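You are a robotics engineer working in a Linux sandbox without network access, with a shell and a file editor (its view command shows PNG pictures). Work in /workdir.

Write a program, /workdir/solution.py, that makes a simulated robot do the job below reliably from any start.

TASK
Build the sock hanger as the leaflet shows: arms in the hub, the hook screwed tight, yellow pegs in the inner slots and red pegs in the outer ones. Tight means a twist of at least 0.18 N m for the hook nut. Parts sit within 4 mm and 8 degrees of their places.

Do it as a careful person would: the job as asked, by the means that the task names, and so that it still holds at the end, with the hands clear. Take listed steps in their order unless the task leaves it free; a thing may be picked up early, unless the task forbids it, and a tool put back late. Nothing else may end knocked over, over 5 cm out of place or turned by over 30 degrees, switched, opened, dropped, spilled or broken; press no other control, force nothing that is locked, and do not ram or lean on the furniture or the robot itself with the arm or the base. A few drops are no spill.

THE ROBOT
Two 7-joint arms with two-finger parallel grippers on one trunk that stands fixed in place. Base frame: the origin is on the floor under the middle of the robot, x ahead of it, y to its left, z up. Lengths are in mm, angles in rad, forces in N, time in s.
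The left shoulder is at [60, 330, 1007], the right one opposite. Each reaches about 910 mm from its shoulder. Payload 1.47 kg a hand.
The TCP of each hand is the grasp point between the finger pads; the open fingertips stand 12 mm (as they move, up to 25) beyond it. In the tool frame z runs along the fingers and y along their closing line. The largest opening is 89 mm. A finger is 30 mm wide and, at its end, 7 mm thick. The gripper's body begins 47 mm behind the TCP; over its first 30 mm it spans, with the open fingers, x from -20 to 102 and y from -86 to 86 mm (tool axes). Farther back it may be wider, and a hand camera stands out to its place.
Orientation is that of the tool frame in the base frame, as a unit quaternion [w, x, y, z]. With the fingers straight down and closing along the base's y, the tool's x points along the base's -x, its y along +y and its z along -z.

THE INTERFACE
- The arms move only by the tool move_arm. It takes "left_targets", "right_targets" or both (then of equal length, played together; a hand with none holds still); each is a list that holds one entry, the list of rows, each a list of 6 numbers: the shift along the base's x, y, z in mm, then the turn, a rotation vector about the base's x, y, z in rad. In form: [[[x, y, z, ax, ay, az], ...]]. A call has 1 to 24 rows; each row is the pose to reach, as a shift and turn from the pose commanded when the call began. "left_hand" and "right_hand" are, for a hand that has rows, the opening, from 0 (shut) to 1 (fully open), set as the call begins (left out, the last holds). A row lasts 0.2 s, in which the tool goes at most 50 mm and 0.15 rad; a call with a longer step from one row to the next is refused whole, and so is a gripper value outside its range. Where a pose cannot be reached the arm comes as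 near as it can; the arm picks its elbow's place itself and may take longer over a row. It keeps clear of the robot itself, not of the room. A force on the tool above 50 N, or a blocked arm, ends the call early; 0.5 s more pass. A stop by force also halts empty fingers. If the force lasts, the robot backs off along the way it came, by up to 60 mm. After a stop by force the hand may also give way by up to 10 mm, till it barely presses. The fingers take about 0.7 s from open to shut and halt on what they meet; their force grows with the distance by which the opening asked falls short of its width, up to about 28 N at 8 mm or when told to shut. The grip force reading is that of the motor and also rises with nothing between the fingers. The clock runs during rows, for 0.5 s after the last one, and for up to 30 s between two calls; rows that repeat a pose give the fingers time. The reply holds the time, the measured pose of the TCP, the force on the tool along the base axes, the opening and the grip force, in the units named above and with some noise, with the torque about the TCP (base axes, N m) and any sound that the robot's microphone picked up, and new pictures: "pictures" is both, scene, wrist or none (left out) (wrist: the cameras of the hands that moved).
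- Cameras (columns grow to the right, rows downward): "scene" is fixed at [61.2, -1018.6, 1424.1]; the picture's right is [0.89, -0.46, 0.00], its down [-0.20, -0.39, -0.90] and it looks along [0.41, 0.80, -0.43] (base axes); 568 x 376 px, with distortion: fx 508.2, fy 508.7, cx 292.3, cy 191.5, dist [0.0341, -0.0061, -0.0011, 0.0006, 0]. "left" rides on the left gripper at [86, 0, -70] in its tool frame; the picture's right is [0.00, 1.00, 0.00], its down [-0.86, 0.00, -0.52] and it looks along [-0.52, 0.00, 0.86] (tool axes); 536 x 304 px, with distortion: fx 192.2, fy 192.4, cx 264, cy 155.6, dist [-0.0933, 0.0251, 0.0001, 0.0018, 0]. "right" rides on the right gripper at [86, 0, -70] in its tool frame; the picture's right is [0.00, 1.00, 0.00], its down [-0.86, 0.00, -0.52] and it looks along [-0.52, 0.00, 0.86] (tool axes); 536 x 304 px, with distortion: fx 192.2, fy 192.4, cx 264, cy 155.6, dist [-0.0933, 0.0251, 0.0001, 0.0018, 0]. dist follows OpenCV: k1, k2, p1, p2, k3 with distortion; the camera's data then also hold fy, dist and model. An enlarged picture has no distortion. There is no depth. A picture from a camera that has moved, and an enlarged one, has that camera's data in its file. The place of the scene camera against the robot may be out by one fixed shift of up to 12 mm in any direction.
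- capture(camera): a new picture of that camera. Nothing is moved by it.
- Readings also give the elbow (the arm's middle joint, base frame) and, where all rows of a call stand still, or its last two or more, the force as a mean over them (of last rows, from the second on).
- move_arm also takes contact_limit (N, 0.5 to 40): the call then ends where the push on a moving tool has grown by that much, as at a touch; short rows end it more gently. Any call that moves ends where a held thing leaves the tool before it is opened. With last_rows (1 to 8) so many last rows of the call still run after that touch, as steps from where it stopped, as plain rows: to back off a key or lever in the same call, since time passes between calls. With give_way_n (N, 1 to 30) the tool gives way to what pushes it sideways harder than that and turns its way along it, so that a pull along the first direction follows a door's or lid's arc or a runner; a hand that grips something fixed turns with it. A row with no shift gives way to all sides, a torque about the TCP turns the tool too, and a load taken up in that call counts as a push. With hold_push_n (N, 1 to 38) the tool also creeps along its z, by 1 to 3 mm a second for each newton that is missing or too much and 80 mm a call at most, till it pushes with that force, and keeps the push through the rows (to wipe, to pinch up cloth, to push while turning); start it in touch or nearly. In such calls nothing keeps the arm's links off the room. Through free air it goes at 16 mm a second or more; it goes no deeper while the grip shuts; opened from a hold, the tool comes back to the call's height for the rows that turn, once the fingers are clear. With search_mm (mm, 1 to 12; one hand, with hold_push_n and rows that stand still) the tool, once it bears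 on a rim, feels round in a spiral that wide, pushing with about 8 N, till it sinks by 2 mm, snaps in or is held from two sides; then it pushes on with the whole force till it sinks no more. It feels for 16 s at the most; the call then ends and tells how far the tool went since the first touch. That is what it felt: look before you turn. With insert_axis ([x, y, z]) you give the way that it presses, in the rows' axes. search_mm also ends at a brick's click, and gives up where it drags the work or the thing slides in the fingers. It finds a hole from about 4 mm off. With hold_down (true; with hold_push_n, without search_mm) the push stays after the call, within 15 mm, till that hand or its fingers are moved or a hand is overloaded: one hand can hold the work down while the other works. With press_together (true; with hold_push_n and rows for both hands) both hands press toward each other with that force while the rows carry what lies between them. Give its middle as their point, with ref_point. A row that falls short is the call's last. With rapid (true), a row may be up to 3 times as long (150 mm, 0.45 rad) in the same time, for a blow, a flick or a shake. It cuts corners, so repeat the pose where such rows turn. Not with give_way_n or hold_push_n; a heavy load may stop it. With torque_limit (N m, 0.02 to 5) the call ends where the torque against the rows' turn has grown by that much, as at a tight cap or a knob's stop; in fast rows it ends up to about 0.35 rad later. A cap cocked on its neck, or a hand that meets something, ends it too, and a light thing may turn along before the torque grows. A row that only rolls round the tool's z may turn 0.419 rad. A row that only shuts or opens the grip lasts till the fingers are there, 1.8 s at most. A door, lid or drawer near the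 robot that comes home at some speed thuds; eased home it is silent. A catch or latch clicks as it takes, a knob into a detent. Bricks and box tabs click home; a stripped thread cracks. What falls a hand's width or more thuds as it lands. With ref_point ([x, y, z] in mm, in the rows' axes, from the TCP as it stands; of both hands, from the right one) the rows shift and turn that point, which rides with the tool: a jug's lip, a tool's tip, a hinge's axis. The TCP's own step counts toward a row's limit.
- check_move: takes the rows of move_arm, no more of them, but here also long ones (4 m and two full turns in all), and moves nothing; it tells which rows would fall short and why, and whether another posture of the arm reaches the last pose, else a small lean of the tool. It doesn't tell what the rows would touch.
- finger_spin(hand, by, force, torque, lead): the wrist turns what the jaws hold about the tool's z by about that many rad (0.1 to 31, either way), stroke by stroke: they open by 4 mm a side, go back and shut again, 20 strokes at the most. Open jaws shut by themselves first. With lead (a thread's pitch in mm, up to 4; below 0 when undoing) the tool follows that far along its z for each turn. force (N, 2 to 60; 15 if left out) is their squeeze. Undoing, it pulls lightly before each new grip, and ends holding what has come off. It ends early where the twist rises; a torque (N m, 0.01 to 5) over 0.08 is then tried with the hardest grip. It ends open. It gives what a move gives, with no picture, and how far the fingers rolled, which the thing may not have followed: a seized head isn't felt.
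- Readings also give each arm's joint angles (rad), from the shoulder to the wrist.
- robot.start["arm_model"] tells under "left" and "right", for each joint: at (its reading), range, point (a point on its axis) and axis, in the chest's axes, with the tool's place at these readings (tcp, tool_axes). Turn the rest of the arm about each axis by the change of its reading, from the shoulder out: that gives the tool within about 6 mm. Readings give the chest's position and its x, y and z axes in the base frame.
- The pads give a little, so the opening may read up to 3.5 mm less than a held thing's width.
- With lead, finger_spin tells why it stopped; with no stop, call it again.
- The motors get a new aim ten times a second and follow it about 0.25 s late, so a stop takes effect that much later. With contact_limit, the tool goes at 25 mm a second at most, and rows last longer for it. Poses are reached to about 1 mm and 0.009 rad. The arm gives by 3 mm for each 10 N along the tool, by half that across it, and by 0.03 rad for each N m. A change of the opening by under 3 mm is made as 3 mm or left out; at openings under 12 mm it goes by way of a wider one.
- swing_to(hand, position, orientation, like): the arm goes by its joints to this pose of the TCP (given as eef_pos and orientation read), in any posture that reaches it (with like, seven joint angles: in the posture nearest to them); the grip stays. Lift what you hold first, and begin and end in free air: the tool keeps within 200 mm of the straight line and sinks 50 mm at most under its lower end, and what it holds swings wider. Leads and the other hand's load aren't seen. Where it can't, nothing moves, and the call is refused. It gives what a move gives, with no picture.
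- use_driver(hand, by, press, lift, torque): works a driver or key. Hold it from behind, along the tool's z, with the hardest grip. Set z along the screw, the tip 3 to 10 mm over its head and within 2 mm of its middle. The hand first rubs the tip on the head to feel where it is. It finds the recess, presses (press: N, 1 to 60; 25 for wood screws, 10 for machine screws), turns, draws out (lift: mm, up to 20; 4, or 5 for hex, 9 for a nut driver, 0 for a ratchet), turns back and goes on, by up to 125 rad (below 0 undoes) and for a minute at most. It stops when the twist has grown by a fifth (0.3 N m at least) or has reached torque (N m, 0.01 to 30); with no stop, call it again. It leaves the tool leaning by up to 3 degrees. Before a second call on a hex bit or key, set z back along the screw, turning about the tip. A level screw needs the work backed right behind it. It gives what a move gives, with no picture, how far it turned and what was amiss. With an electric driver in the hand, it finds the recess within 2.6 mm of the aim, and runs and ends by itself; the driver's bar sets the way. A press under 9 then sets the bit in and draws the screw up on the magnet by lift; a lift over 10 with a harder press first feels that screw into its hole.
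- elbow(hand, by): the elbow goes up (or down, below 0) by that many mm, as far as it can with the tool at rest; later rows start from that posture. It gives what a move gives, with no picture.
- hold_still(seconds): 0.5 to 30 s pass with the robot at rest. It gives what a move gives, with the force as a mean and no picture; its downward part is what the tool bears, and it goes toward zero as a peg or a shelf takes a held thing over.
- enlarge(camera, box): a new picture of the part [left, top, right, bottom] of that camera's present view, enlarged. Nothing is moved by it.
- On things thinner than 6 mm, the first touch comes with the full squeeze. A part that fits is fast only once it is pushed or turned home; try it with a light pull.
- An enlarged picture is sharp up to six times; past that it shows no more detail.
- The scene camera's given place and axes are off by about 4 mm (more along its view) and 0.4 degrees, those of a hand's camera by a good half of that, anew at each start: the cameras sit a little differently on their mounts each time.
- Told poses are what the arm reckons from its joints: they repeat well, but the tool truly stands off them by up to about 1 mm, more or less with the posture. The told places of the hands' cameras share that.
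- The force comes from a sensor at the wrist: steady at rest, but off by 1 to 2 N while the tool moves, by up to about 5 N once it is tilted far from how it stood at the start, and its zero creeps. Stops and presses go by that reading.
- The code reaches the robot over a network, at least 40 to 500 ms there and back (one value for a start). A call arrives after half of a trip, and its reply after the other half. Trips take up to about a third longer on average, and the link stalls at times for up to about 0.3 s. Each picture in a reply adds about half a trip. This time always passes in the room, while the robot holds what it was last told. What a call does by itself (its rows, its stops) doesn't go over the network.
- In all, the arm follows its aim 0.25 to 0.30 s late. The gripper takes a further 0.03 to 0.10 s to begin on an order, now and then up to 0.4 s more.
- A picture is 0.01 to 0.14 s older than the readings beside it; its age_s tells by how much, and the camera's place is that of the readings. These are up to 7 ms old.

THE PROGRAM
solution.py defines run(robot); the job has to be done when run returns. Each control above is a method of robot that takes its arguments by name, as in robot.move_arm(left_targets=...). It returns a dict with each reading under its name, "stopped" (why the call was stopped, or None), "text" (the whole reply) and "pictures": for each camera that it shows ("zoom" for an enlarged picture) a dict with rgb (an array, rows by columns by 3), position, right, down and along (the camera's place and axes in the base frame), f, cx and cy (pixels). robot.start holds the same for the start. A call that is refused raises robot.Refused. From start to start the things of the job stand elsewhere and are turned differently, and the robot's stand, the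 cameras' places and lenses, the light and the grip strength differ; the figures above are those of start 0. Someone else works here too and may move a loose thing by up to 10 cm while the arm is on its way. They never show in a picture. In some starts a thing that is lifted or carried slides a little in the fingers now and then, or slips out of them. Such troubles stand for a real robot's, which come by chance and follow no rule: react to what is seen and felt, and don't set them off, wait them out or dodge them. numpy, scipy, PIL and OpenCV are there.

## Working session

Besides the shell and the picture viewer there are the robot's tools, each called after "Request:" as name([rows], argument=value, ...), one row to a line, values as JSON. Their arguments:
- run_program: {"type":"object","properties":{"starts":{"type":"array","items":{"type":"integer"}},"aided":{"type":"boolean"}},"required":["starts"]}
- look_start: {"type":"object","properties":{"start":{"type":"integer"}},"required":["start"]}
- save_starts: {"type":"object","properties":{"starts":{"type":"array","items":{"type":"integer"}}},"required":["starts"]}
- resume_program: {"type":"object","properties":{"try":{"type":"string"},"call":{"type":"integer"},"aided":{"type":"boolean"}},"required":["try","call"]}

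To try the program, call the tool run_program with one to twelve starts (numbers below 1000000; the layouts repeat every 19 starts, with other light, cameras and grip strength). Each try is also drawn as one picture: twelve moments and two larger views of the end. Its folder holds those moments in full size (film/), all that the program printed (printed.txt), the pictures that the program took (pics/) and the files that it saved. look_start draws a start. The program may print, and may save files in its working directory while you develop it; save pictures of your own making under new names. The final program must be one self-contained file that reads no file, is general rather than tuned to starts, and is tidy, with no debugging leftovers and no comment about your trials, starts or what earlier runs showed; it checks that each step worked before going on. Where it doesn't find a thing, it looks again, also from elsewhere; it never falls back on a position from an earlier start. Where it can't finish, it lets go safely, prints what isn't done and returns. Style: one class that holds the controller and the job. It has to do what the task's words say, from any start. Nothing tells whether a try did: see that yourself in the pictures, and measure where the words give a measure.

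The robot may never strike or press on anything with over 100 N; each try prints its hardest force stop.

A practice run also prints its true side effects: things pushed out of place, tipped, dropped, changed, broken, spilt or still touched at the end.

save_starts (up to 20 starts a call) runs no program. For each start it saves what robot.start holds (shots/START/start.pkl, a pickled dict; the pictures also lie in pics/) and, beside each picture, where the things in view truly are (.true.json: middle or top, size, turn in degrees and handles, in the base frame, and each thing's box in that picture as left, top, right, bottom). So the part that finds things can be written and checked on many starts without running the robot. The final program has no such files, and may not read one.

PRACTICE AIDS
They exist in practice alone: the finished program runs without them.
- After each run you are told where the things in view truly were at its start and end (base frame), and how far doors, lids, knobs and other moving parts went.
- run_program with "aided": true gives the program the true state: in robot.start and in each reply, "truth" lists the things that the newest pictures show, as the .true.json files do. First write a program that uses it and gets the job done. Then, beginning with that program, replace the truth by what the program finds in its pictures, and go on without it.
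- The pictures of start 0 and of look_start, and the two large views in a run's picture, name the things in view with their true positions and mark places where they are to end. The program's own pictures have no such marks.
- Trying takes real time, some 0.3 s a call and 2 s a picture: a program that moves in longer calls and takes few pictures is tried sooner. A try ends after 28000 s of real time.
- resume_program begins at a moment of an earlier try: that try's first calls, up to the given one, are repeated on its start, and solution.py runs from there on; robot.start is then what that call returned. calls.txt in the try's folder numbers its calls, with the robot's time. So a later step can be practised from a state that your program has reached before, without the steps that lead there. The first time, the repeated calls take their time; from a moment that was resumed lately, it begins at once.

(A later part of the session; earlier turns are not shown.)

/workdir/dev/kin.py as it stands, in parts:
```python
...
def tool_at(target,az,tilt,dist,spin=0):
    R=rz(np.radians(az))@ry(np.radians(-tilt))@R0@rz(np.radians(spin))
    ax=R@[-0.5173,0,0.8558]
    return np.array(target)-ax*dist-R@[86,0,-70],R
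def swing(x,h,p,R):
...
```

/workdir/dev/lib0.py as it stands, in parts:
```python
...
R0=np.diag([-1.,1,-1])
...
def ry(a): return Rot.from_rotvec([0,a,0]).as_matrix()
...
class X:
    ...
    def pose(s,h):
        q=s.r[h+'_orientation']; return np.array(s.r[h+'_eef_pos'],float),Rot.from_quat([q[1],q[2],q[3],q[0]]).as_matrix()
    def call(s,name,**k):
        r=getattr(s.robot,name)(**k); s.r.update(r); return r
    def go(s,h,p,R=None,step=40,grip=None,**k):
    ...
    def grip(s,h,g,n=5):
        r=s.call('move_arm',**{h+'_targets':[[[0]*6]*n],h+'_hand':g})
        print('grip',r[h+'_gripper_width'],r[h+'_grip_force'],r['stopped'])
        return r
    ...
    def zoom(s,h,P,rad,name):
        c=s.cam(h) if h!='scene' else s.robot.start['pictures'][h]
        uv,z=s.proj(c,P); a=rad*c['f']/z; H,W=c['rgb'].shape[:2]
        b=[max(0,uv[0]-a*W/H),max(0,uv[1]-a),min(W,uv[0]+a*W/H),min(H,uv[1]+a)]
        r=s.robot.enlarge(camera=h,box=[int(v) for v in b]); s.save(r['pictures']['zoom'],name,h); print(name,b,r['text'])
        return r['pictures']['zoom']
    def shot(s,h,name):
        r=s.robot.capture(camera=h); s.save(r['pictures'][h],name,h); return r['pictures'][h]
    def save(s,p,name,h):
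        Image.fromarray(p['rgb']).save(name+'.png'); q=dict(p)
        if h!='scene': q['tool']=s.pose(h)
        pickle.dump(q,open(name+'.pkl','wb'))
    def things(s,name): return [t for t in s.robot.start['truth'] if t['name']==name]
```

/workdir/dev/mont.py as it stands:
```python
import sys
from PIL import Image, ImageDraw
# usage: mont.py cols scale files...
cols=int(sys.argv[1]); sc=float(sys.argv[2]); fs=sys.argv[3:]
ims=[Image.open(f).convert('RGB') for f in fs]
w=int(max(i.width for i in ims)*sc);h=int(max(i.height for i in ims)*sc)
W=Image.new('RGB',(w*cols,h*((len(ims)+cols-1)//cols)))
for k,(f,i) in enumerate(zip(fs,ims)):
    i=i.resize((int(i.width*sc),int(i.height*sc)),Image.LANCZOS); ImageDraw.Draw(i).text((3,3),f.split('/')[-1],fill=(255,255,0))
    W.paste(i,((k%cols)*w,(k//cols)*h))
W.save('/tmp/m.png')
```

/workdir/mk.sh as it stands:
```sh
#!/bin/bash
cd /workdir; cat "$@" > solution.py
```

Request:
run_program(starts=[5], aided=true)

```text
start 5: the program ran to its end; ended at 137 s after 81 calls; force stops 0; side effects: none; picture: runs/005_start5/film.png
truly, at the start (base frame, mm): sock hanger hub middle [660.0, 143.0, 798.0], turned 151.0 degrees; hanger arm middle [473.0, 304.0, 752.0], turned -150.0 degrees; hanger peg middle [486.0, -247.0, 784.0], turned -91.0 degrees; hanger peg middle [488.0, -143.0, 784.0], turned -91.0 degrees; hanger arm middle [646.0, 383.0, 756.0], turned 167.0 degrees; hanger peg middle [561.0, -301.0, 784.0], turned -91.0 degrees; hanger peg middle [486.0, -299.0, 784.0], turned -91.0 degrees; hanger arm middle [418.0, 449.0, 751.0], turned -91.0 degrees; hanger peg middle [562.0, -197.0, 784.0], turned -91.0 degrees; hanger peg middle [561.0, -249.0, 784.0], turned -91.0 degrees;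 hanger arm middle [676.0, 511.0, 755.0], turned 46.0 degrees; hanger peg middle [487.0, -195.0, 784.0], turned -91.0 degrees; hanger peg middle [563.0, -145.0, 784.0], turned -91.0 degrees; hook nut middle [609.0, -127.0, 773.0], turned 103.0 degrees; hanger peg board middle [577.0, -223.0, 758.0], turned -91.0 degrees
truly, at the end (base frame, mm): sock hanger hub middle [660.0, 143.0, 798.0], turned 151.0 degrees; hanger arm middle [473.0, 304.0, 752.0], turned -150.0 degrees; hanger peg middle [486.0, -247.0, 784.0], turned -91.0 degrees; hanger peg middle [488.0, -143.0, 784.0], turned -91.0 degrees; hanger arm middle [646.0, 383.0, 756.0], turned 167.0 degrees; hanger peg middle [561.0, -301.0, 784.0], turned -91.0 degrees; hanger peg middle [486.0, -299.0, 784.0], turned -91.0 degrees; hanger arm middle [418.0, 449.0, 751.0], turned -91.0 degrees; hanger peg middle [562.0, -197.0, 784.0], turned -91.0 degrees; hanger peg middle [561.0, -249.0, 784.0], turned -91.0 degrees; hanger arm middle [676.0, 511.0, 755.0], turned 46.0 degrees; hanger peg middle [487.0, -195.0, 784.0], turned -91.0 degrees; hanger peg middle [563.0, -145.0, 784.0], turned -91.0 degrees; hook nut middle [609.0, -127.0, 773.0], turned 103.0 degrees; blue plug middle [772.0, 541.0, 754.0], turned -90.0 degrees; green plug middle [774.0, 499.0, 754.0], turned -90.0 degrees
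[-0.55 -0.27  0.25] [ 1.98 -2.02 -2.55] None want [-0.31 -0.15 -0.    2.43  0.    0.86  2.82] 0.0 q [-0.326, -0.15, 0.023, 2.433, 0.003, 0.855, 2.812] 109.1
go left [436.75 448.67 792.25] err [ 0.95  1.03 -0.15] [-1.96  4.02  3.45] None F [0.3, 0.1, 0.4] q [-0.326, 0.093, 0.019, 2.513, -0.003, 0.539, 2.824]
arm22 [np.float64(158.0319281720727), np.float64(95.32443768378936), np.float64(367.32020055490165), np.float64(214.02524888599083)] 2.47 times; it has an f, cx and cy of its own
go left [437.7 449.7 892.1] err [-1.3 -0.5 -0.1] [ 1.99 -2.01 -0.  ] None F [0.2, 0.2, -0.1] q [-0.321, -0.145, 0.014, 2.429, 0.002, 0.859, 2.819]
swing left [649.15 536.92 880.7 ] err [ 0.15  0.38 -0.1 ] [2.66 0.85 0.75] None want [-0.48  0.5   0.    1.71  0.69  0.88 -1.69] 0.0 q [-0.473, 0.504, -0.009, 1.703, 0.691, 0.876, -1.688] 117.8
go left [649.15 536.92 780.7 ] err [-0.55 -0.72 -0.3 ] [-1.84  0.02 -0.76] None F [-0.2, -0.1, -0.2] q [-0.504, 0.679, 0.049, 1.723, 0.784, 0.714, -1.838]
arm30 [np.float64(158.08675104652326), np.float64(96.54848547384452), np.float64(367.0437695316678), np.float64(215.0614213310907)] 2.48 times; it has an f, cx and cy of its own
go left [648.6 536.2 880.4] err [0.3 0.2 1.2] [ 1.06 -2.51  0.7 ] None F [0.0, 0.2, 0.0] q [-0.489, 0.499, 0.009, 1.709, 0.688, 0.873, -1.686]
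swing left [694.44 493.2  892.37] err [ 0.46 -0.3   0.33] [-2.05 -0.79 -3.8 ] None want [-0.2   0.83 -0.    1.02 -0.15  1.39  2.21] 0.0 q [-0.188, 0.834, -0.021, 1.019, -0.129, 1.386, 2.196] 126.1
go left [694.44 493.2  792.37] err [0.16 0.3  0.83] [-1.64 -1.14  2.49] None F [-0.3, 0.1, -0.1] q [-0.183, 0.927, -0.038, 1.147, -0.122, 1.168, 2.224]
arm31 [np.float64(159.94006989424312), np.float64(96.40426335872871), np.float64(367.313340743847), np.float64(214.0189542883548)] 2.49 times; it has an f, cx and cy of its own
go left [694.6 493.5 893.2] err [-0.4  0.3 -1.3] [4.6  0.3  1.59] None F [-0.1, 0.2, 0.0] q [-0.173, 0.834, -0.054, 1.023, -0.108, 1.384, 2.194]
swing left [662.51 524.03 896.25] err [ 0.69 -0.03 -0.55] [1.5  3.71 1.74] None want [-0.31  0.62 -0.    1.38 -0.    1.14 -1.08] 0.0 q [-0.319, 0.627, 0.012, 1.37, -0.01, 1.148, -1.072] 135.1
go left [662.51 524.03 796.25] err [-1.21  0.07  0.35] [-0.75 -1.85  1.74] None F [-0.1, 0.3, -0.3] q [-0.325, 0.737, 0.016, 1.484, -0.01, 0.92, -1.072]
arm32 [np.float64(158.57030424209063), np.float64(95.04436870184479), np.float64(367.2903599210596), np.float64(213.42290774364807)] 2.47 times; it has an f, cx and cy of its own
```

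```bash
cd /workdir/runs/005_start5; grep -E "^swing|^refu|^\{'st" printed.txt | cut -c1-900 | head -12; python3 ../../dev/mont.py 3 1.1 hub?.png arm0?.png arm1?.png arm2?.png arm30.png; cat pics/*_zoom.json | head -c 900
```

```text
swing left [678.75 143.   941.25] err [-0.25  0.1  -0.55] [4. 0. 4.] None want [ 0.29  0.65  0.    1.2  -0.    1.29 -2.85] 0.0 q [0.314, 0.654, -0.03, 1.196, 0.016, 1.293, -2.852] 4.3
swing left [669.38 126.76 941.25] err [-0.38 -0.26 -0.45] [ 1.    1.73 -0.03] None want [ 0.32  0.63 -0.    1.23 -0.    1.28  2.42] 0.0 q [0.356, 0.635, -0.051, 1.225, 0.031, 1.281, 2.402] 13.5
swing left [660.   161.75 941.25] err [-0.3   0.65  0.15] [-1.41 -1.41 -2.83] None want [ 0.27  0.55 -0.    1.36 -0.    1.23 -1.3 ] 0.0 q [0.265, 0.548, 0.009, 1.363, -0.005, 1.227, -1.297] 20.9
swing left [641.25 143.   941.25] err [ 0.05 -0.1  -0.55] [-2. -2.  2.] None want [ 0.31  0.5  -0.    1.44  0.    1.2   0.31] 0.0 q [0.326, 0.501, -0.021, 1.44, 0.012, 1.199, 0.305] 25.9
swing left [653.59 125.38 941.25] err [-0.09  0.32  0.05] [-2.79  0.49  0.87] None want [ 0.33  0.57 -0.    1.33 -0.    1.24  1.55] 0.0 q [0.34, 0.571, -0.014, 1.328, 0.01, 1.243, 1.546] 30.5
swing left [622.73 143.   945.7 ] err [-0.23  0.    0.1 ] [ 1.93 -1.81  0.53] None want [ 0.34  0.16 -0.    2.11 -0.46  0.4   0.72] 0.0 q [0.323, 0.157, 0.017, 2.11, -0.475, 0.396, 0.735] 34.7
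swing left [660.   180.27 945.7 ] err [ 0.   -0.77 -0.1 ] [-2.73  3.1   0.61] None want [ 0.07  0.49 -0.    1.53  0.59  1.16 -1.76] 0.0 q [0.021, 0.49, 0.059, 1.524, 0.567, 1.155, -1.74] 40.7
refused it found no way there; nothing moved (array([ 0.21,  1.16,  0.13,  0.36,  0.02,  2.1 , -2.83]), np.float64(93.71495766333798))
{'stopped': None, 'text': 'left hand would fall short: row 2, 3, 5 (row 2: the arm is stretched; short by 441.0 mm and 0.0 rad; no clear posture reaches the last pose from here; it does with the tool turned by [0.07, -0.454, -0.262] rad about the base axes)', 'left hand would fall short': 'row 2, 3, 5 (row 2: the arm is stretched; short by 441.0 mm and 0.0 rad; no clear posture reaches the last pose from here; it does with the tool turned by [0.07, -0.454, -0.262] rad about the base axes)', 'truth': [{'name': 'sock hanger hub', 'centre': [660.0, 143.0, 798.0], 'size': [100.0, 100.0, 116.0], 'yaw': 151.0, 'tilt': 0, 'foot_top_z': [740.0, 856.0]}, {'name': 'hanger arm', 'centre': [473.0, 304.0, 752.0], 'size': [122.0, 22.0, 20.0], 'yaw': -150.0, 'tilt': 12, 'foot_top_z': [732.0, 773.0]}, {'name': 'hanger peg', 'centre': [486.0, -247.0, 784.0], 'size': [24.0, 16.0, 72.0], 'yaw': -91.0, 'til
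swing left [491.66 271.68 877.7 ] err [ 0.24  0.02 -0.2 ] [-1.14  4.47  0.35] None want [ 0.32  0.3  -0.    1.93 -0.36  1.35  2.57] 0.0 q [0.326, 0.304, -0.012, 1.927, -0.354, 1.347, 2.564] 51.6
swing left [460.19 326.2  889.37] err [ 0.01  0.2  -0.17] [-0.97  4.02  0.09] None want [-0.05 -0.17 -0.    2.49  0.23  0.76 -1.26] 0.0 q [-0.047, -0.169, -0.009, 2.487, 0.227, 0.761, -1.265] 59.5
swing left [482.38 287.76 893.25] err [ 0.32 -0.06 -0.15] [ 3.47 -2.   -2.76] None want [ 0.1  -0.05 -0.    2.33  0.    0.87  2.19] 0.0 q [-0.059, -0.054, 0.159, 2.327, 0.007, 0.864, 2.187] 67.2
{"position": [592.8, 144.4, 952.2], "right": [0.0039, 1.0, -0.0024], "down": [0.8564, -0.002, 0.5163], "along": [0.5163, -0.0041, -0.8564], "f": 452.3, "cx": 270.2, "cy": 157.1, "age_s": 0.037}{"position": [627.4, 202.4, 952.5], "right": [0.8657, 0.5005, -0.0014], "down": [0.4296, -0.7415, 0.5155], "along": [0.2569, -0.4468, -0.8569], "f": 454.6, "cx": 274.1, "cy": 155.8, "age_s": 0.023}{"position": [659.6, 74.9, 951.8], "right": [-1.0, -0.0004, 0.0032], "down": [0.0014, 0.8561, 0.5168], "along": [-0.003, 0.5168, -0.8561], "f": 452.6, "cx": 270.2, "cy": 152.1, "age_s": 0.042}{"position": [727.2, 142.3, 951.3], "right": [0.0007, -1.0, -0.0008], "down": [-0.8536, -0.001, 0.5209], "along": [-0.5209, 0.0003, -0.8536], "f": 452.3, "cx": 270.2, "cy": 157.1, "age_s": 0.03}{"position": [684.4, 206.4, 950.4], "right": [0.9391, -0.3435, -0.0018], "down": [-0.2927, -0.8029, 0.5194], "along": [-0.17
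```

View /tmp/m.png

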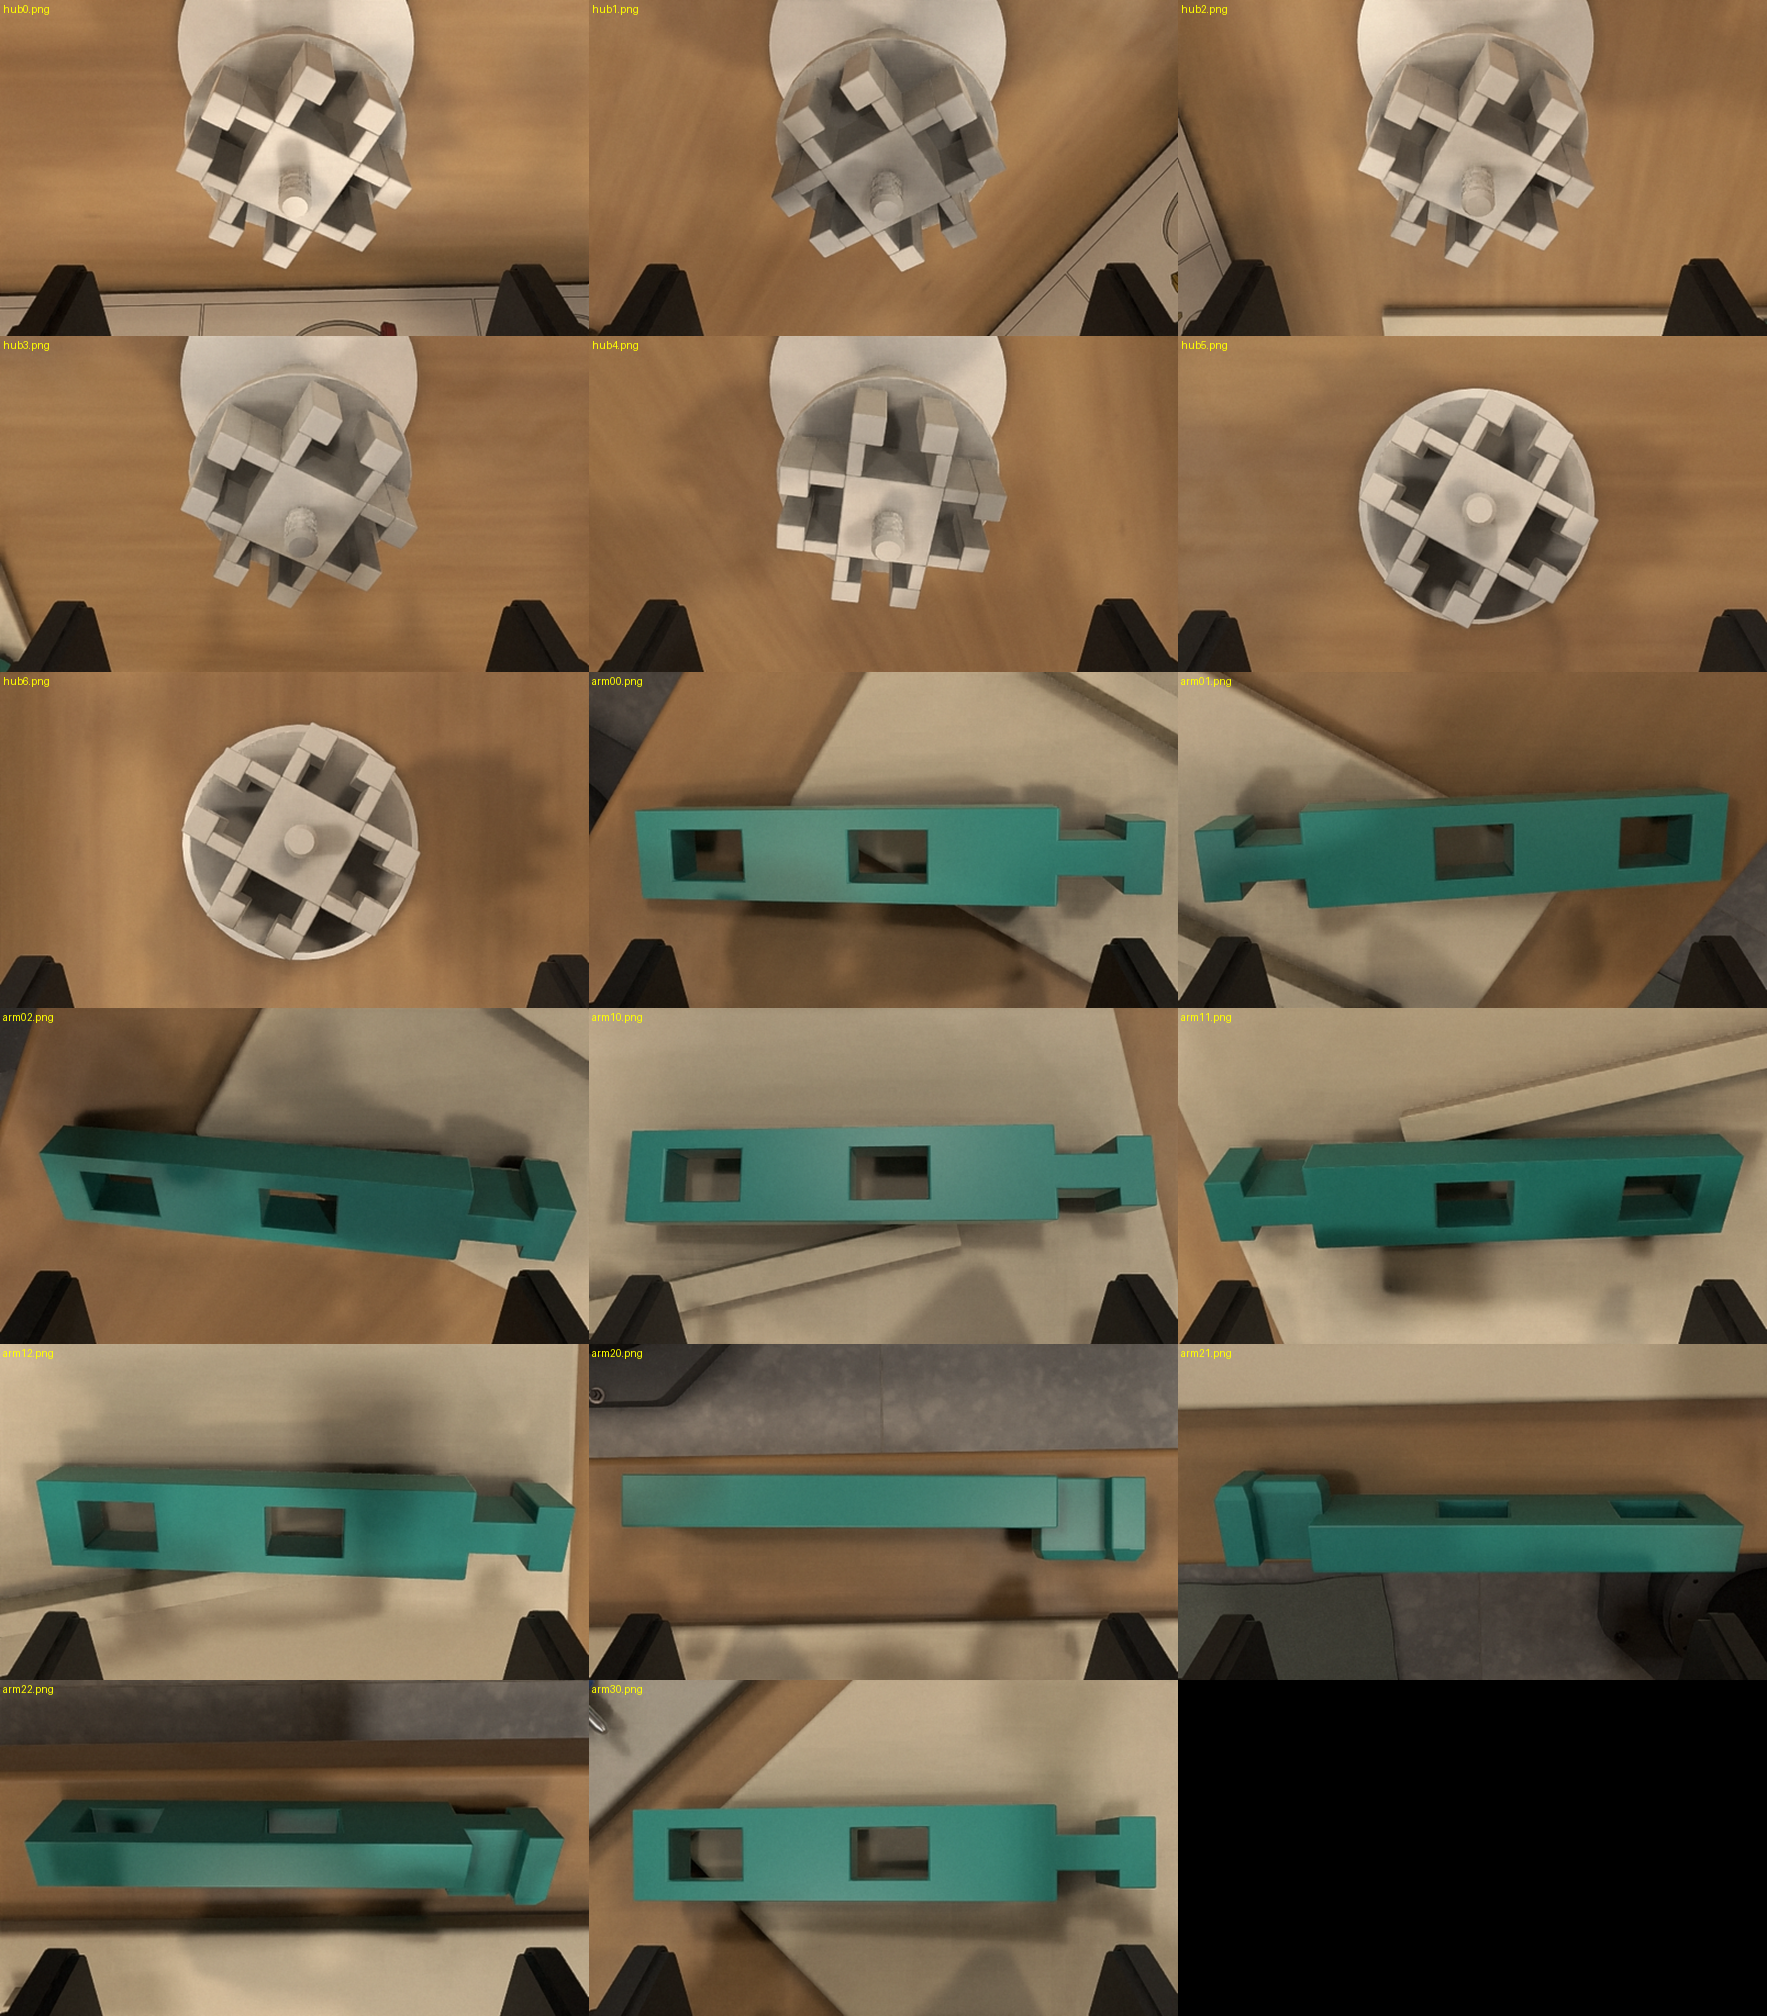

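```bash
cd /workdir; cat > dev/fit0.py <<'E'
import numpy as np, cv2, pickle, glob
from scipy.spatial.transform import Rotation as Rot
from scipy.optimize import least_squares
np.set_printoptions(precision=2,suppress=True,linewidth=170)
def T(R=np.eye(3),p=(0,0,0)):
    M=np.eye(4);M[:3,:3]=R;M[:3,3]=p;return M
def ex(v): return T(Rot.from_rotvec(v[3:6]).as_matrix(),v[:3])
def tf(M,P): return P@M[:3,:3].T+M[:3,3]
def camT(p): 
    R=np.c_[p['right'],p['down'],p['along']]; return T(Rot.from_matrix(R).as_matrix(),p['position'])
def proj(p,C,P):
    d=(P-C[:3,3])@C[:3,:3]; return np.c_[p['cx']+p['f']*d[:,0]/d[:,2],p['cy']+p['f']*d[:,1]/d[:,2]]
def seg(a,b,n=6,r=0):
    a=np.array(a,float);b=np.array(b,float);t=(np.arange(n)+.75)/(n+.5)
    return np.c_[a+t[:,None]*(b-a),np.tile((b-a)/np.linalg.norm(b-a),(n,1)),np.full(n,r)]
def circ(r,z,n=40):
    a=np.arange(n)*2*np.pi/n; return np.c_[r*np.cos(a),r*np.sin(a),np.full(n,z),-np.sin(a),np.cos(a),np.zeros(n),np.zeros(n)]
def loop(pts,z,ns=None):
    return [seg((*pts[i],z),(*pts[(i+1)%len(pts)],z),ns[i] if ns else 4) for i in range(len(pts))]
def box(x0,x1,y0,y1,z0,z1,R=np.eye(3)):
    return np.r_[np.eye(3),-np.eye(3)]@R.T,np.array([x1,y1,z1,-x0,-y0,-z0],float)
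def cyl(r,z0,z1,n=24):
    a=np.arange(n)*2*np.pi/n; return np.r_[np.c_[np.cos(a),np.sin(a),0*a],[[0,0,1],[0,0,-1]]],np.r_[np.full(n,r*np.cos(np.pi/n)),z1,-z0]
def hidden(solids,P,eye):
    h=np.zeros(len(P),bool);D=eye-P
    for A,b in solids:
        num=b-0.15-P@A.T; den=D@A.T; den=np.where(abs(den)<1e-9,1e-9,den); t=num/den
        lo=np.where(den<0,t,0).max(1); hi=np.where(den>0,t,1).min(1); h|=lo<hi
    return h
def pts(E,eye):
    o=np.cross(E[:,3:6],E[:,:3]-eye);o/=np.linalg.norm(o,axis=1)[:,None]
    return E[:,:3]+o*E[:,6:7]
def prep(p): p['img']=cv2.GaussianBlur(np.sqrt(p['rgb'].astype(np.float32)/255),(0,0),0.7); return p
def search(p,u,n,w):
    s=np.arange(-w-1,w+1.1,0.5);tg=np.c_[-n[:,1],n[:,0]];acc=0
    for k in(-1.5,0,1.5):
        m=(u[:,None]+s[None,:,None]*n[:,None]+k*tg[:,None]).astype(np.float32)
        acc=acc+cv2.remap(p['img'],m[...,0],m[...,1],cv2.INTER_LINEAR,borderMode=cv2.BORDER_REPLICATE)/3
    g=np.linalg.norm(acc[:,2:]-acc[:,:-2],axis=2);s=s[1:-1]
    pk=(g[:,1:-1]>=g[:,:-2])&(g[:,1:-1]>g[:,2:])&(g[:,1:-1]>0.012)
    sc=pk*np.sqrt(g[:,1:-1])*np.exp(-s[1:-1]**2/(2*(w*.6)**2));i=sc.argmax(1)+1;r=np.arange(len(u))
    a,b,c=g[r,i-1],g[r,i],g[r,i+1];d=0.5*(a-c)/np.minimum(a-2*b+c,-1e-9)
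    return s[i]+0.5*np.clip(d,-1,1),sc.max(1)>0
def solve(x0,get,views,ws=(12,8,5,3,2,2),prior=None):
    # get(x,i)-> (E,solids,Tobj,Tcam)
    x=np.array(x0,float)
    for w in ws:
        cor=[]
        for i,p in enumerate(views):
            E,S,M,C=get(x,i);eye=tf(np.linalg.inv(M),C[:3,3]);P=pts(E,eye)
            u=proj(p,C,tf(M,P));u2=proj(p,C,tf(M,P+E[:,3:6]));t=u2-u;L=np.linalg.norm(t,axis=1);t/=L[:,None]+1e-9;n=np.c_[t[:,1],-t[:,0]]
            H,W=p['rgb'].shape[:2];ok=~hidden(S,P,eye)&(u[:,0]>3)&(u[:,0]<W-4)&(u[:,1]>3)&(u[:,1]<H-4)&(L>0.3*np.median(L))
            d,f=search(p,u,n,w);ok2=ok&f;cor.append((ok2,(u+d[:,None]*n)[ok2],n[ok2],ok))
        def res(x):
            out=[]
            for i,p in enumerate(views):
                E,S,M,C=get(x,i);eye=tf(np.linalg.inv(M),C[:3,3]);ok,q,n,_=cor[i]
                out.append(((proj(p,C,tf(M,pts(E[ok],eye)))-q)*n).sum(1))
            if prior: out.append(prior(x))
            return np.concatenate(out)
        r=least_squares(res,x,loss='cauchy',f_scale=max(0.4,w/6),x_scale='jac',max_nfev=8);x=r.x
    print('n',len(r.fun),'of',sum(c[3].sum() for c in cor),'med',np.median(abs(r.fun)).round(3),'in1',(abs(r.fun)<1).mean().round(2))
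    return x
def draw(x,get,views,name,k=2):
    from PIL import Image
    fs=[]
    for i,p in enumerate(views):
        E,S,M,C=get(x,i);eye=tf(np.linalg.inv(M),C[:3,3]);P=pts(E,eye);u=proj(p,C,tf(M,P))[~hidden(S,P,eye)]
        im=cv2.resize(p['rgb'],None,fx=k,fy=k,interpolation=cv2.INTER_CUBIC)
        for a in u: cv2.circle(im,tuple(np.round(((a+.5)*k-.5)*16).astype(int)),20,(255,0,255),-1,cv2.LINE_AA,4)
        Image.fromarray(im).save(f'/tmp/{name}{i}.png')
def rz(a): return Rot.from_rotvec([0,0,a]).as_matrix()
def load(f): return prep(pickle.load(open(f,'rb')))
def hub_model(d):
    c,pk,out,pw,ow,lw,h,fr,sr,sh,br,bz,ft=d
    E=[];S=[box(-c,c,-c,c,-h,0),cyl(fr,-h-ft,-h),cyl(sr,0,sh),cyl(15,-100,-h)]
    for k in range(4):
        R=rz(k*np.pi/2);e=[seg((c,-pw,0),(c,pw,0),6)]
        for s in(1,-1):
            o=[(c,s*pw),(pk,s*pw),(pk,s*lw),(out,s*lw),(out,s*ow),(c,s*ow)]
            e+=loop(o,0,[3,2,3,3,6,1])[:5]+[seg((*q,0),(*q,-h),4) for q in o[2:5]]
            S+=[box(c-1,out,*sorted((s*pw,s*ow)),-h,0,R),box(pk,out,*sorted((s*lw,s*ow)),-h,0,R)]
        e=np.vstack(e);E.append(np.c_[e[:,:3]@R.T,e[:,3:6]@R.T,e[:,6]])
    E+=[circ(fr,-h,60),circ(br,bz,80),circ(sr,sh,12)]
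    return np.vstack(E),S
def arm_model(d):
    hl,nl,L,hw,nw,bw,bh,hh,s1,s2,sl,sw,ne=d
    o=[(0,hw),(hl,hw),(hl,nw),(nl,nw),(nl,bw),(L,bw)];o+=[(a,-b) for a,b in o[::-1]]
    E=loop(o,0,[3,2,4,3,25,7,25,3,4,2,3,5])
    E+=loop([(nl,bw),(L,bw),(L,-bw),(nl,-bw)],-bh,[25,7,25,7])
    for a,b in((nl,bw),(L,bw),(nl,-bw),(L,-bw)): E.append(seg((a,b,0),(a,b,-bh),4))
    for a,b in((0,hw),(hl,hw),(0,-hw),(hl,-hw)): E.append(seg((a,b,0),(a,b,-hh+2.5),5))
    for s in(1,-1): E+=[seg((hl+2,s*(nw-2),-hh),(ne-2,s*(nw-2),-hh),5),seg((ne,s*nw,-bh),(ne,s*nw,-hh+2.5),2),seg((2,s*(hw-2),-hh),(hl-2,s*(hw-2),-hh),2)]
    for c in(s1,s2):
        for z in(0,-bh): E+=loop([(c-sl,sw),(c+sl,sw),(c+sl,-sw),(c-sl,-sw)],z,[6,4,6,4])
    S=[box(0,hl,-hw,hw,-hh+2,0),box(2,hl-2,-hw+2,hw-2,-hh,0),box(hl-1,ne,-nw,nw,-hh+2,0),box(nl,L,sw,bw,-bh,0),box(nl,L,-bw,-sw,-bh,0),box(nl,s1-sl,-bw,bw,-bh,0),box(s1+sl,s2-sl,-bw,bw,-bh,0),box(s2+sl,L,-bw,bw,-bh,0)]
    return np.vstack(E),S
E
cat > /tmp/h.py <<'E'
exec(open('dev/fit0.py').read())
V=[load(f'runs/005_start5/hub{i}.png'.replace('png','pkl')) for i in range(7)]
d0=[12,21,28,8.5,12,5,20,33,4,16,50,-96,3]
def get(x,i,d=d0):
    E,S=hub_model(d); return E,S,T(rz(x[3]),x[:3]),camT(V[i])@ex(x[4:10])
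x=solve([660,143,840,np.radians(151),0,0,0,0,0,0],get,V,ws=(16,12,8,5,3));print(x[:3],np.degrees(x[3]),x[4:7],np.degrees(x[7:10]))
def get2(y,i): return get(y,i,list(y[10:])+[3])
y=solve(np.r_[x,d0[:-1]],get2,V,ws=(8,5,4,3,2,2));print(y[:3],np.degrees(y[3]),y[4:7],np.degrees(y[7:10]));print(y[10:])
draw(y,get2,V,'h')
for i in range(7):
    def g(z,_): 
        E,S=hub_model(list(y[10:])+[3]); return E,S,T(rz(y[3]),y[:3])@ex(z),camT(V[i])@ex(y[4:10])
    z=solve(np.zeros(6),g,[V[i]],ws=(4,3,2));print(rz(y[3])@z[:3],np.degrees(z[3:]))
E
python3 /tmp/h.py; python3 dev/mont.py 2 0.8 /tmp/h0.png /tmp/h4.png /tmp/h5.png /tmp/h6.png
```

```text
n 2010 of 2083 med 0.813 in1 0.6
[659.51 142.44 844.11] 151.43278575668302 [-1.35 -0.05 -0.68] [0.25 0.19 0.02]
n 2009 of 2052 med 0.337 in1 0.91
[659.51 142.45 843.87] 151.50761262797835 [-1.51 -0.95 -0.  ] [-0.09  0.26 -0.07]
[ 12.21  20.9   27.94   8.46  12.15   4.49  19.57  31.96   3.57  13.38  49.92 -98.65]
n 296 of 299 med 0.14 in1 0.97
[-0.06 -0.1  -0.27] [ 0.05 -0.13 -0.03]
n 293 of 301 med 0.158 in1 0.98
[0.12 0.04 0.09] [ 0.01 -0.08  0.02]
n 295 of 299 med 0.107 in1 0.96
[ 0.08  0.12 -0.  ] [ 0.12 -0.04  0.03]
n 293 of 300 med 0.139 in1 0.96
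[-0.08 -0.04  0.05] [ 0.01 -0.06  0.03]
n 279 of 283 med 0.127 in1 0.96
[ 0.02  0.03 -0.17] [ 0.06 -0.05 -0.01]
n 282 of 285 med 0.143 in1 0.91
[-0.01  0.    0.07] [ 0.15 -0.05 -0.07]
n 279 of 282 med 0.14 in1 0.9
[ 0.49 -0.28 -0.16] [ 0.04 -0.21  0.01]
```

View /tmp/m.png

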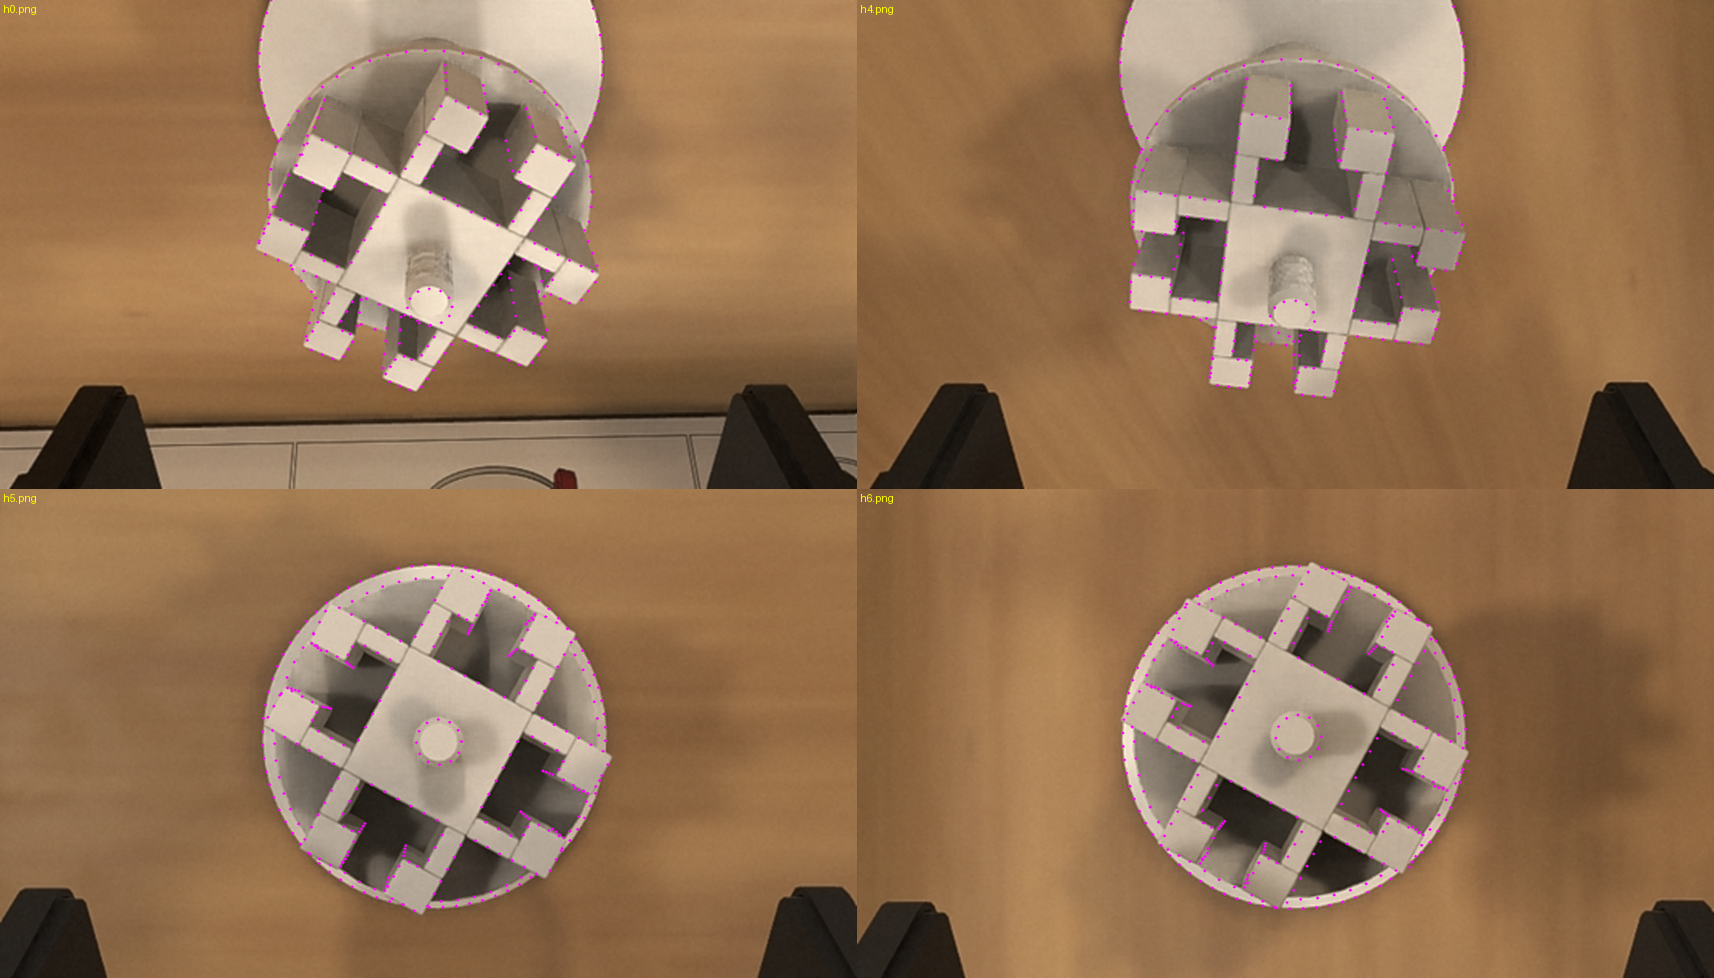

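```bash
cd /workdir; cat > /tmp/a.py <<'E'
exec(open('dev/fit0.py').read())
cam=np.r_[-1.51,-0.95,0,np.radians([-0.09,0.26,-0.07])]
d0=[8,22,122,8,4,11,12,20,62,106,9,6,28]
tr={0:([473,304,752],-150,12),1:([646,383,756],167,10),3:([676,511,755],46,5),2:([418,449,751],-91,90)}
V=[];own=[];M0={}
for i in tr:
    vs=[load(f'runs/005_start5/arm{i}{j}.pkl') for j in range(3)]
    c,yaw,t=tr[i];best=None
    for roll in ((0,) if t<45 else (90,-90)):
      for pit in (0,5,10,-5):
        R=rz(np.radians(yaw))@Rot.from_euler('yx',[pit,roll],degrees=True).as_matrix() if roll==0 else rz(np.radians(yaw))@Rot.from_euler('x',roll,degrees=True).as_matrix()
        M=T(R,c)@T(p=[-61,0,10]); m=arm_model(d0)
        def g(z,k): return m[0],m[1],M@ex(z),camT(vs[k])@ex(cam)
        import io,contextlib
        b=io.StringIO()
        with contextlib.redirect_stdout(b): z=solve(np.zeros(6),g,vs,ws=(24,16,12,8,5,3))
        s=float(b.getvalue().split()[-1])*float(b.getvalue().split()[1])
        if best is None or s>best[0]: best=(s,M@ex(z),b.getvalue())
    print(i,best[2],tf(best[1],np.array([61,0,-10.])),Rot.from_matrix(best[1][:3,:3]).as_euler('ZYX',degrees=True))
    M0[i]=best[1];V+=vs;own+=[i]*3
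ks=list(tr)
cache={}
def get(x,i):
    key=tuple(x[24:])
    if key not in cache: cache[key]=arm_model(x[24:])
    E,S=cache[key];j=ks.index(own[i]);return E,S,M0[own[i]]@ex(x[6*j:6*j+6]),camT(V[i])@ex(cam)
x=solve(np.r_[np.zeros(24),d0],get,V,ws=(8,5,4,3,2),prior=lambda x:np.array([(x[26]-122)*1]));print(x[24:]);draw(x,get,V,'a')
E
python3 /tmp/a.py; python3 dev/mont.py 2 0.8 /tmp/a2.png /tmp/a9.png /tmp/a10.png /tmp/a6.png
```

```text
0 n 500 of 552 med 0.511 in1 0.78
 [473.08 303.53 752.28] [-149.91    8.4    -8.11]
1 n 507 of 568 med 0.55 in1 0.77
 [645.36 383.07 754.92] [167.41   3.73   8.17]
3 n 484 of 542 med 0.398 in1 0.79
 [675.53 511.1  754.14] [46.44  4.82  0.15]
2 n 414 of 456 med 0.448 in1 0.72
 [418.28 448.54 750.89] [-91.04  -0.06  90.07]
n 2110 of 2136 med 0.329 in1 0.91
[  7.75  21.63 121.31   7.9    3.93  10.94  11.75  19.55  59.47 103.49   9.15   6.28  27.98]
```

View /tmp/m.png

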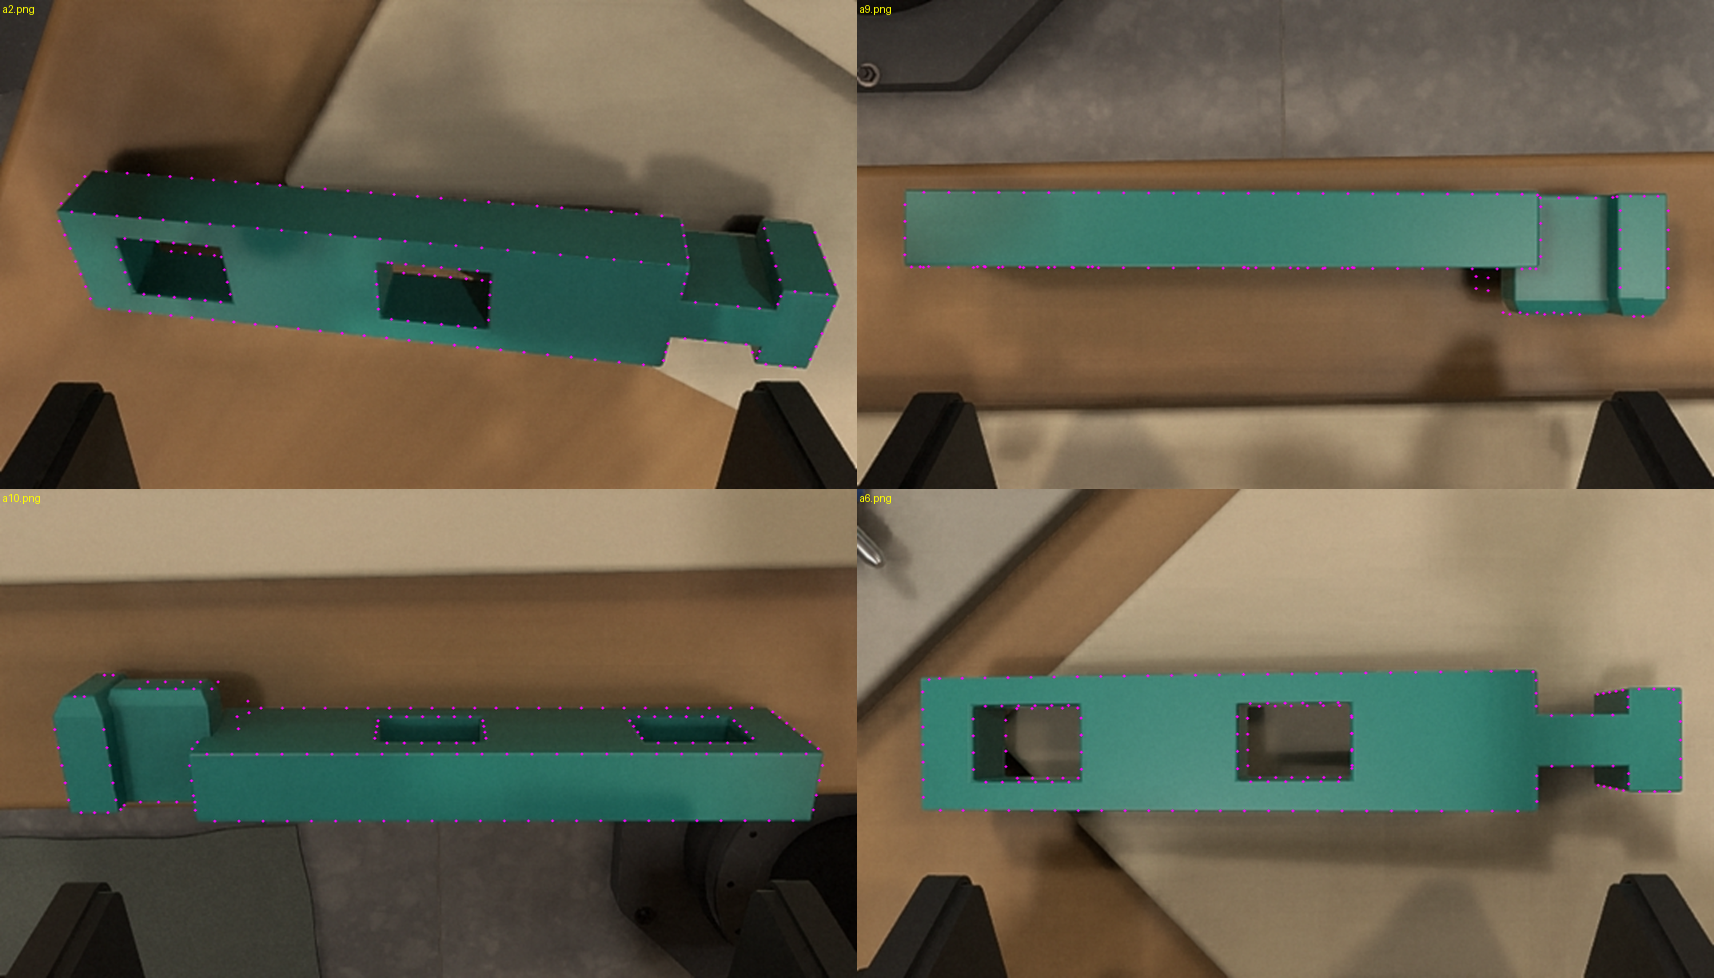

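```bash
cd /workdir; cat > dev/e3.py <<'E'
def run(robot):
    x=X(robot)
    hub=x.things('sock hanger hub')[0]; H=np.array(hub['centre']); top=np.r_[H[:2],844]
    R=rz(np.radians(hub['yaw']))@R0
    # finger geometry: right hand level, seen by left camera
    Rr=rz(np.radians(90))@ry(np.radians(-90))@R0
    C=np.array([430,-20,1000.])
    swing(x,'left',[450,330,1100],rz(np.pi)@R0)
    swing(x,'right',C,rz(np.radians(90))@ry(np.radians(-90))@R0@rz(np.pi))
    p,Rl=tool_at(C+[0,-45,0],-90,-31,260); swing(x,'left',p,Rl)
    for g in(1,.7,.45,.25,.12,0):
        x.grip('right',g,1); x.zoom('left',C+[0,-45,0],95,f'fing{int(g*100):03d}'); print(x.pose('right'))
    x.grip('right',.25,1)
    swing(x,'right',C,rz(np.radians(90))@ry(np.radians(-90))@R0@rz(np.pi/2))
    x.zoom('left',C+[0,-75,0],125,'side');x.shot('left','sidew'); print(x.pose('right'))
    swing(x,'right',[400,-300,1050],R0); x.grip('right',1,1)
    swing(x,'left',top+[0,0,80],R)
    for i in range(4): x.go('left',top+[0,0,40],R)
    for i in range(4): x.go('left',top+[0,0,40-5*i],R)
    x.go('left',top+[0,0,2],R); x.grip('left',0.5,1); r=x.call('hold_still',seconds=1); print(r['left_mean force'])
    x.go('left',top+[0,0,15],R,contact_limit=25); r=x.call('hold_still',seconds=1); print(r['left_mean force'])
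    if not r['stopped'] and x.pose('left')[0][2]>855:
        x.go('left',top+[-80,0,15],rz(.7)@R,contact_limit=25)
        x.go('left',top+[-80,0,0],rz(.7)@R,contact_limit=8)
    x.grip('left',1,1); x.go('left',x.pose('left')[0]+[0,0,150]);x.shot('left','after')
    swing(x,'left',[450,330,1100],rz(np.pi)@R0)
    # peg
    t=x.things('hanger peg')[0]; P=np.array(t['centre'])+[0,0,36]; R=rz(np.radians(t['yaw']+180))@R0
    x.grip('right',.45,1); swing(x,'right',P+[0,0,80],R); x.go('right',P+[0,0,12],R); x.zoom('right',P,40,'pegpre'); x.grip('right',0,1); x.zoom('right',P,40,'pegheld')
    x.go('right',P+[0,0,100],R,contact_limit=15); x.zoom('right',x.pose('right')[0]-[0,0,45],50,'pegheld2')
    for i,yaw in enumerate((180,90)):
        C=np.array([450,-60,1000.]);swing(x,'right',C,rz(np.radians(yaw))@R0)
        p,Rl=tool_at(C+[0,0,-45],-90,59,170); swing(x,'left',p,Rl); x.zoom('left',C+[0,0,-45],48,f'pegside{i}'); print(x.pose('right'))
E
./mk.sh dev/lib0.py dev/kin.py dev/e3.py
```

```text
(no output)
```

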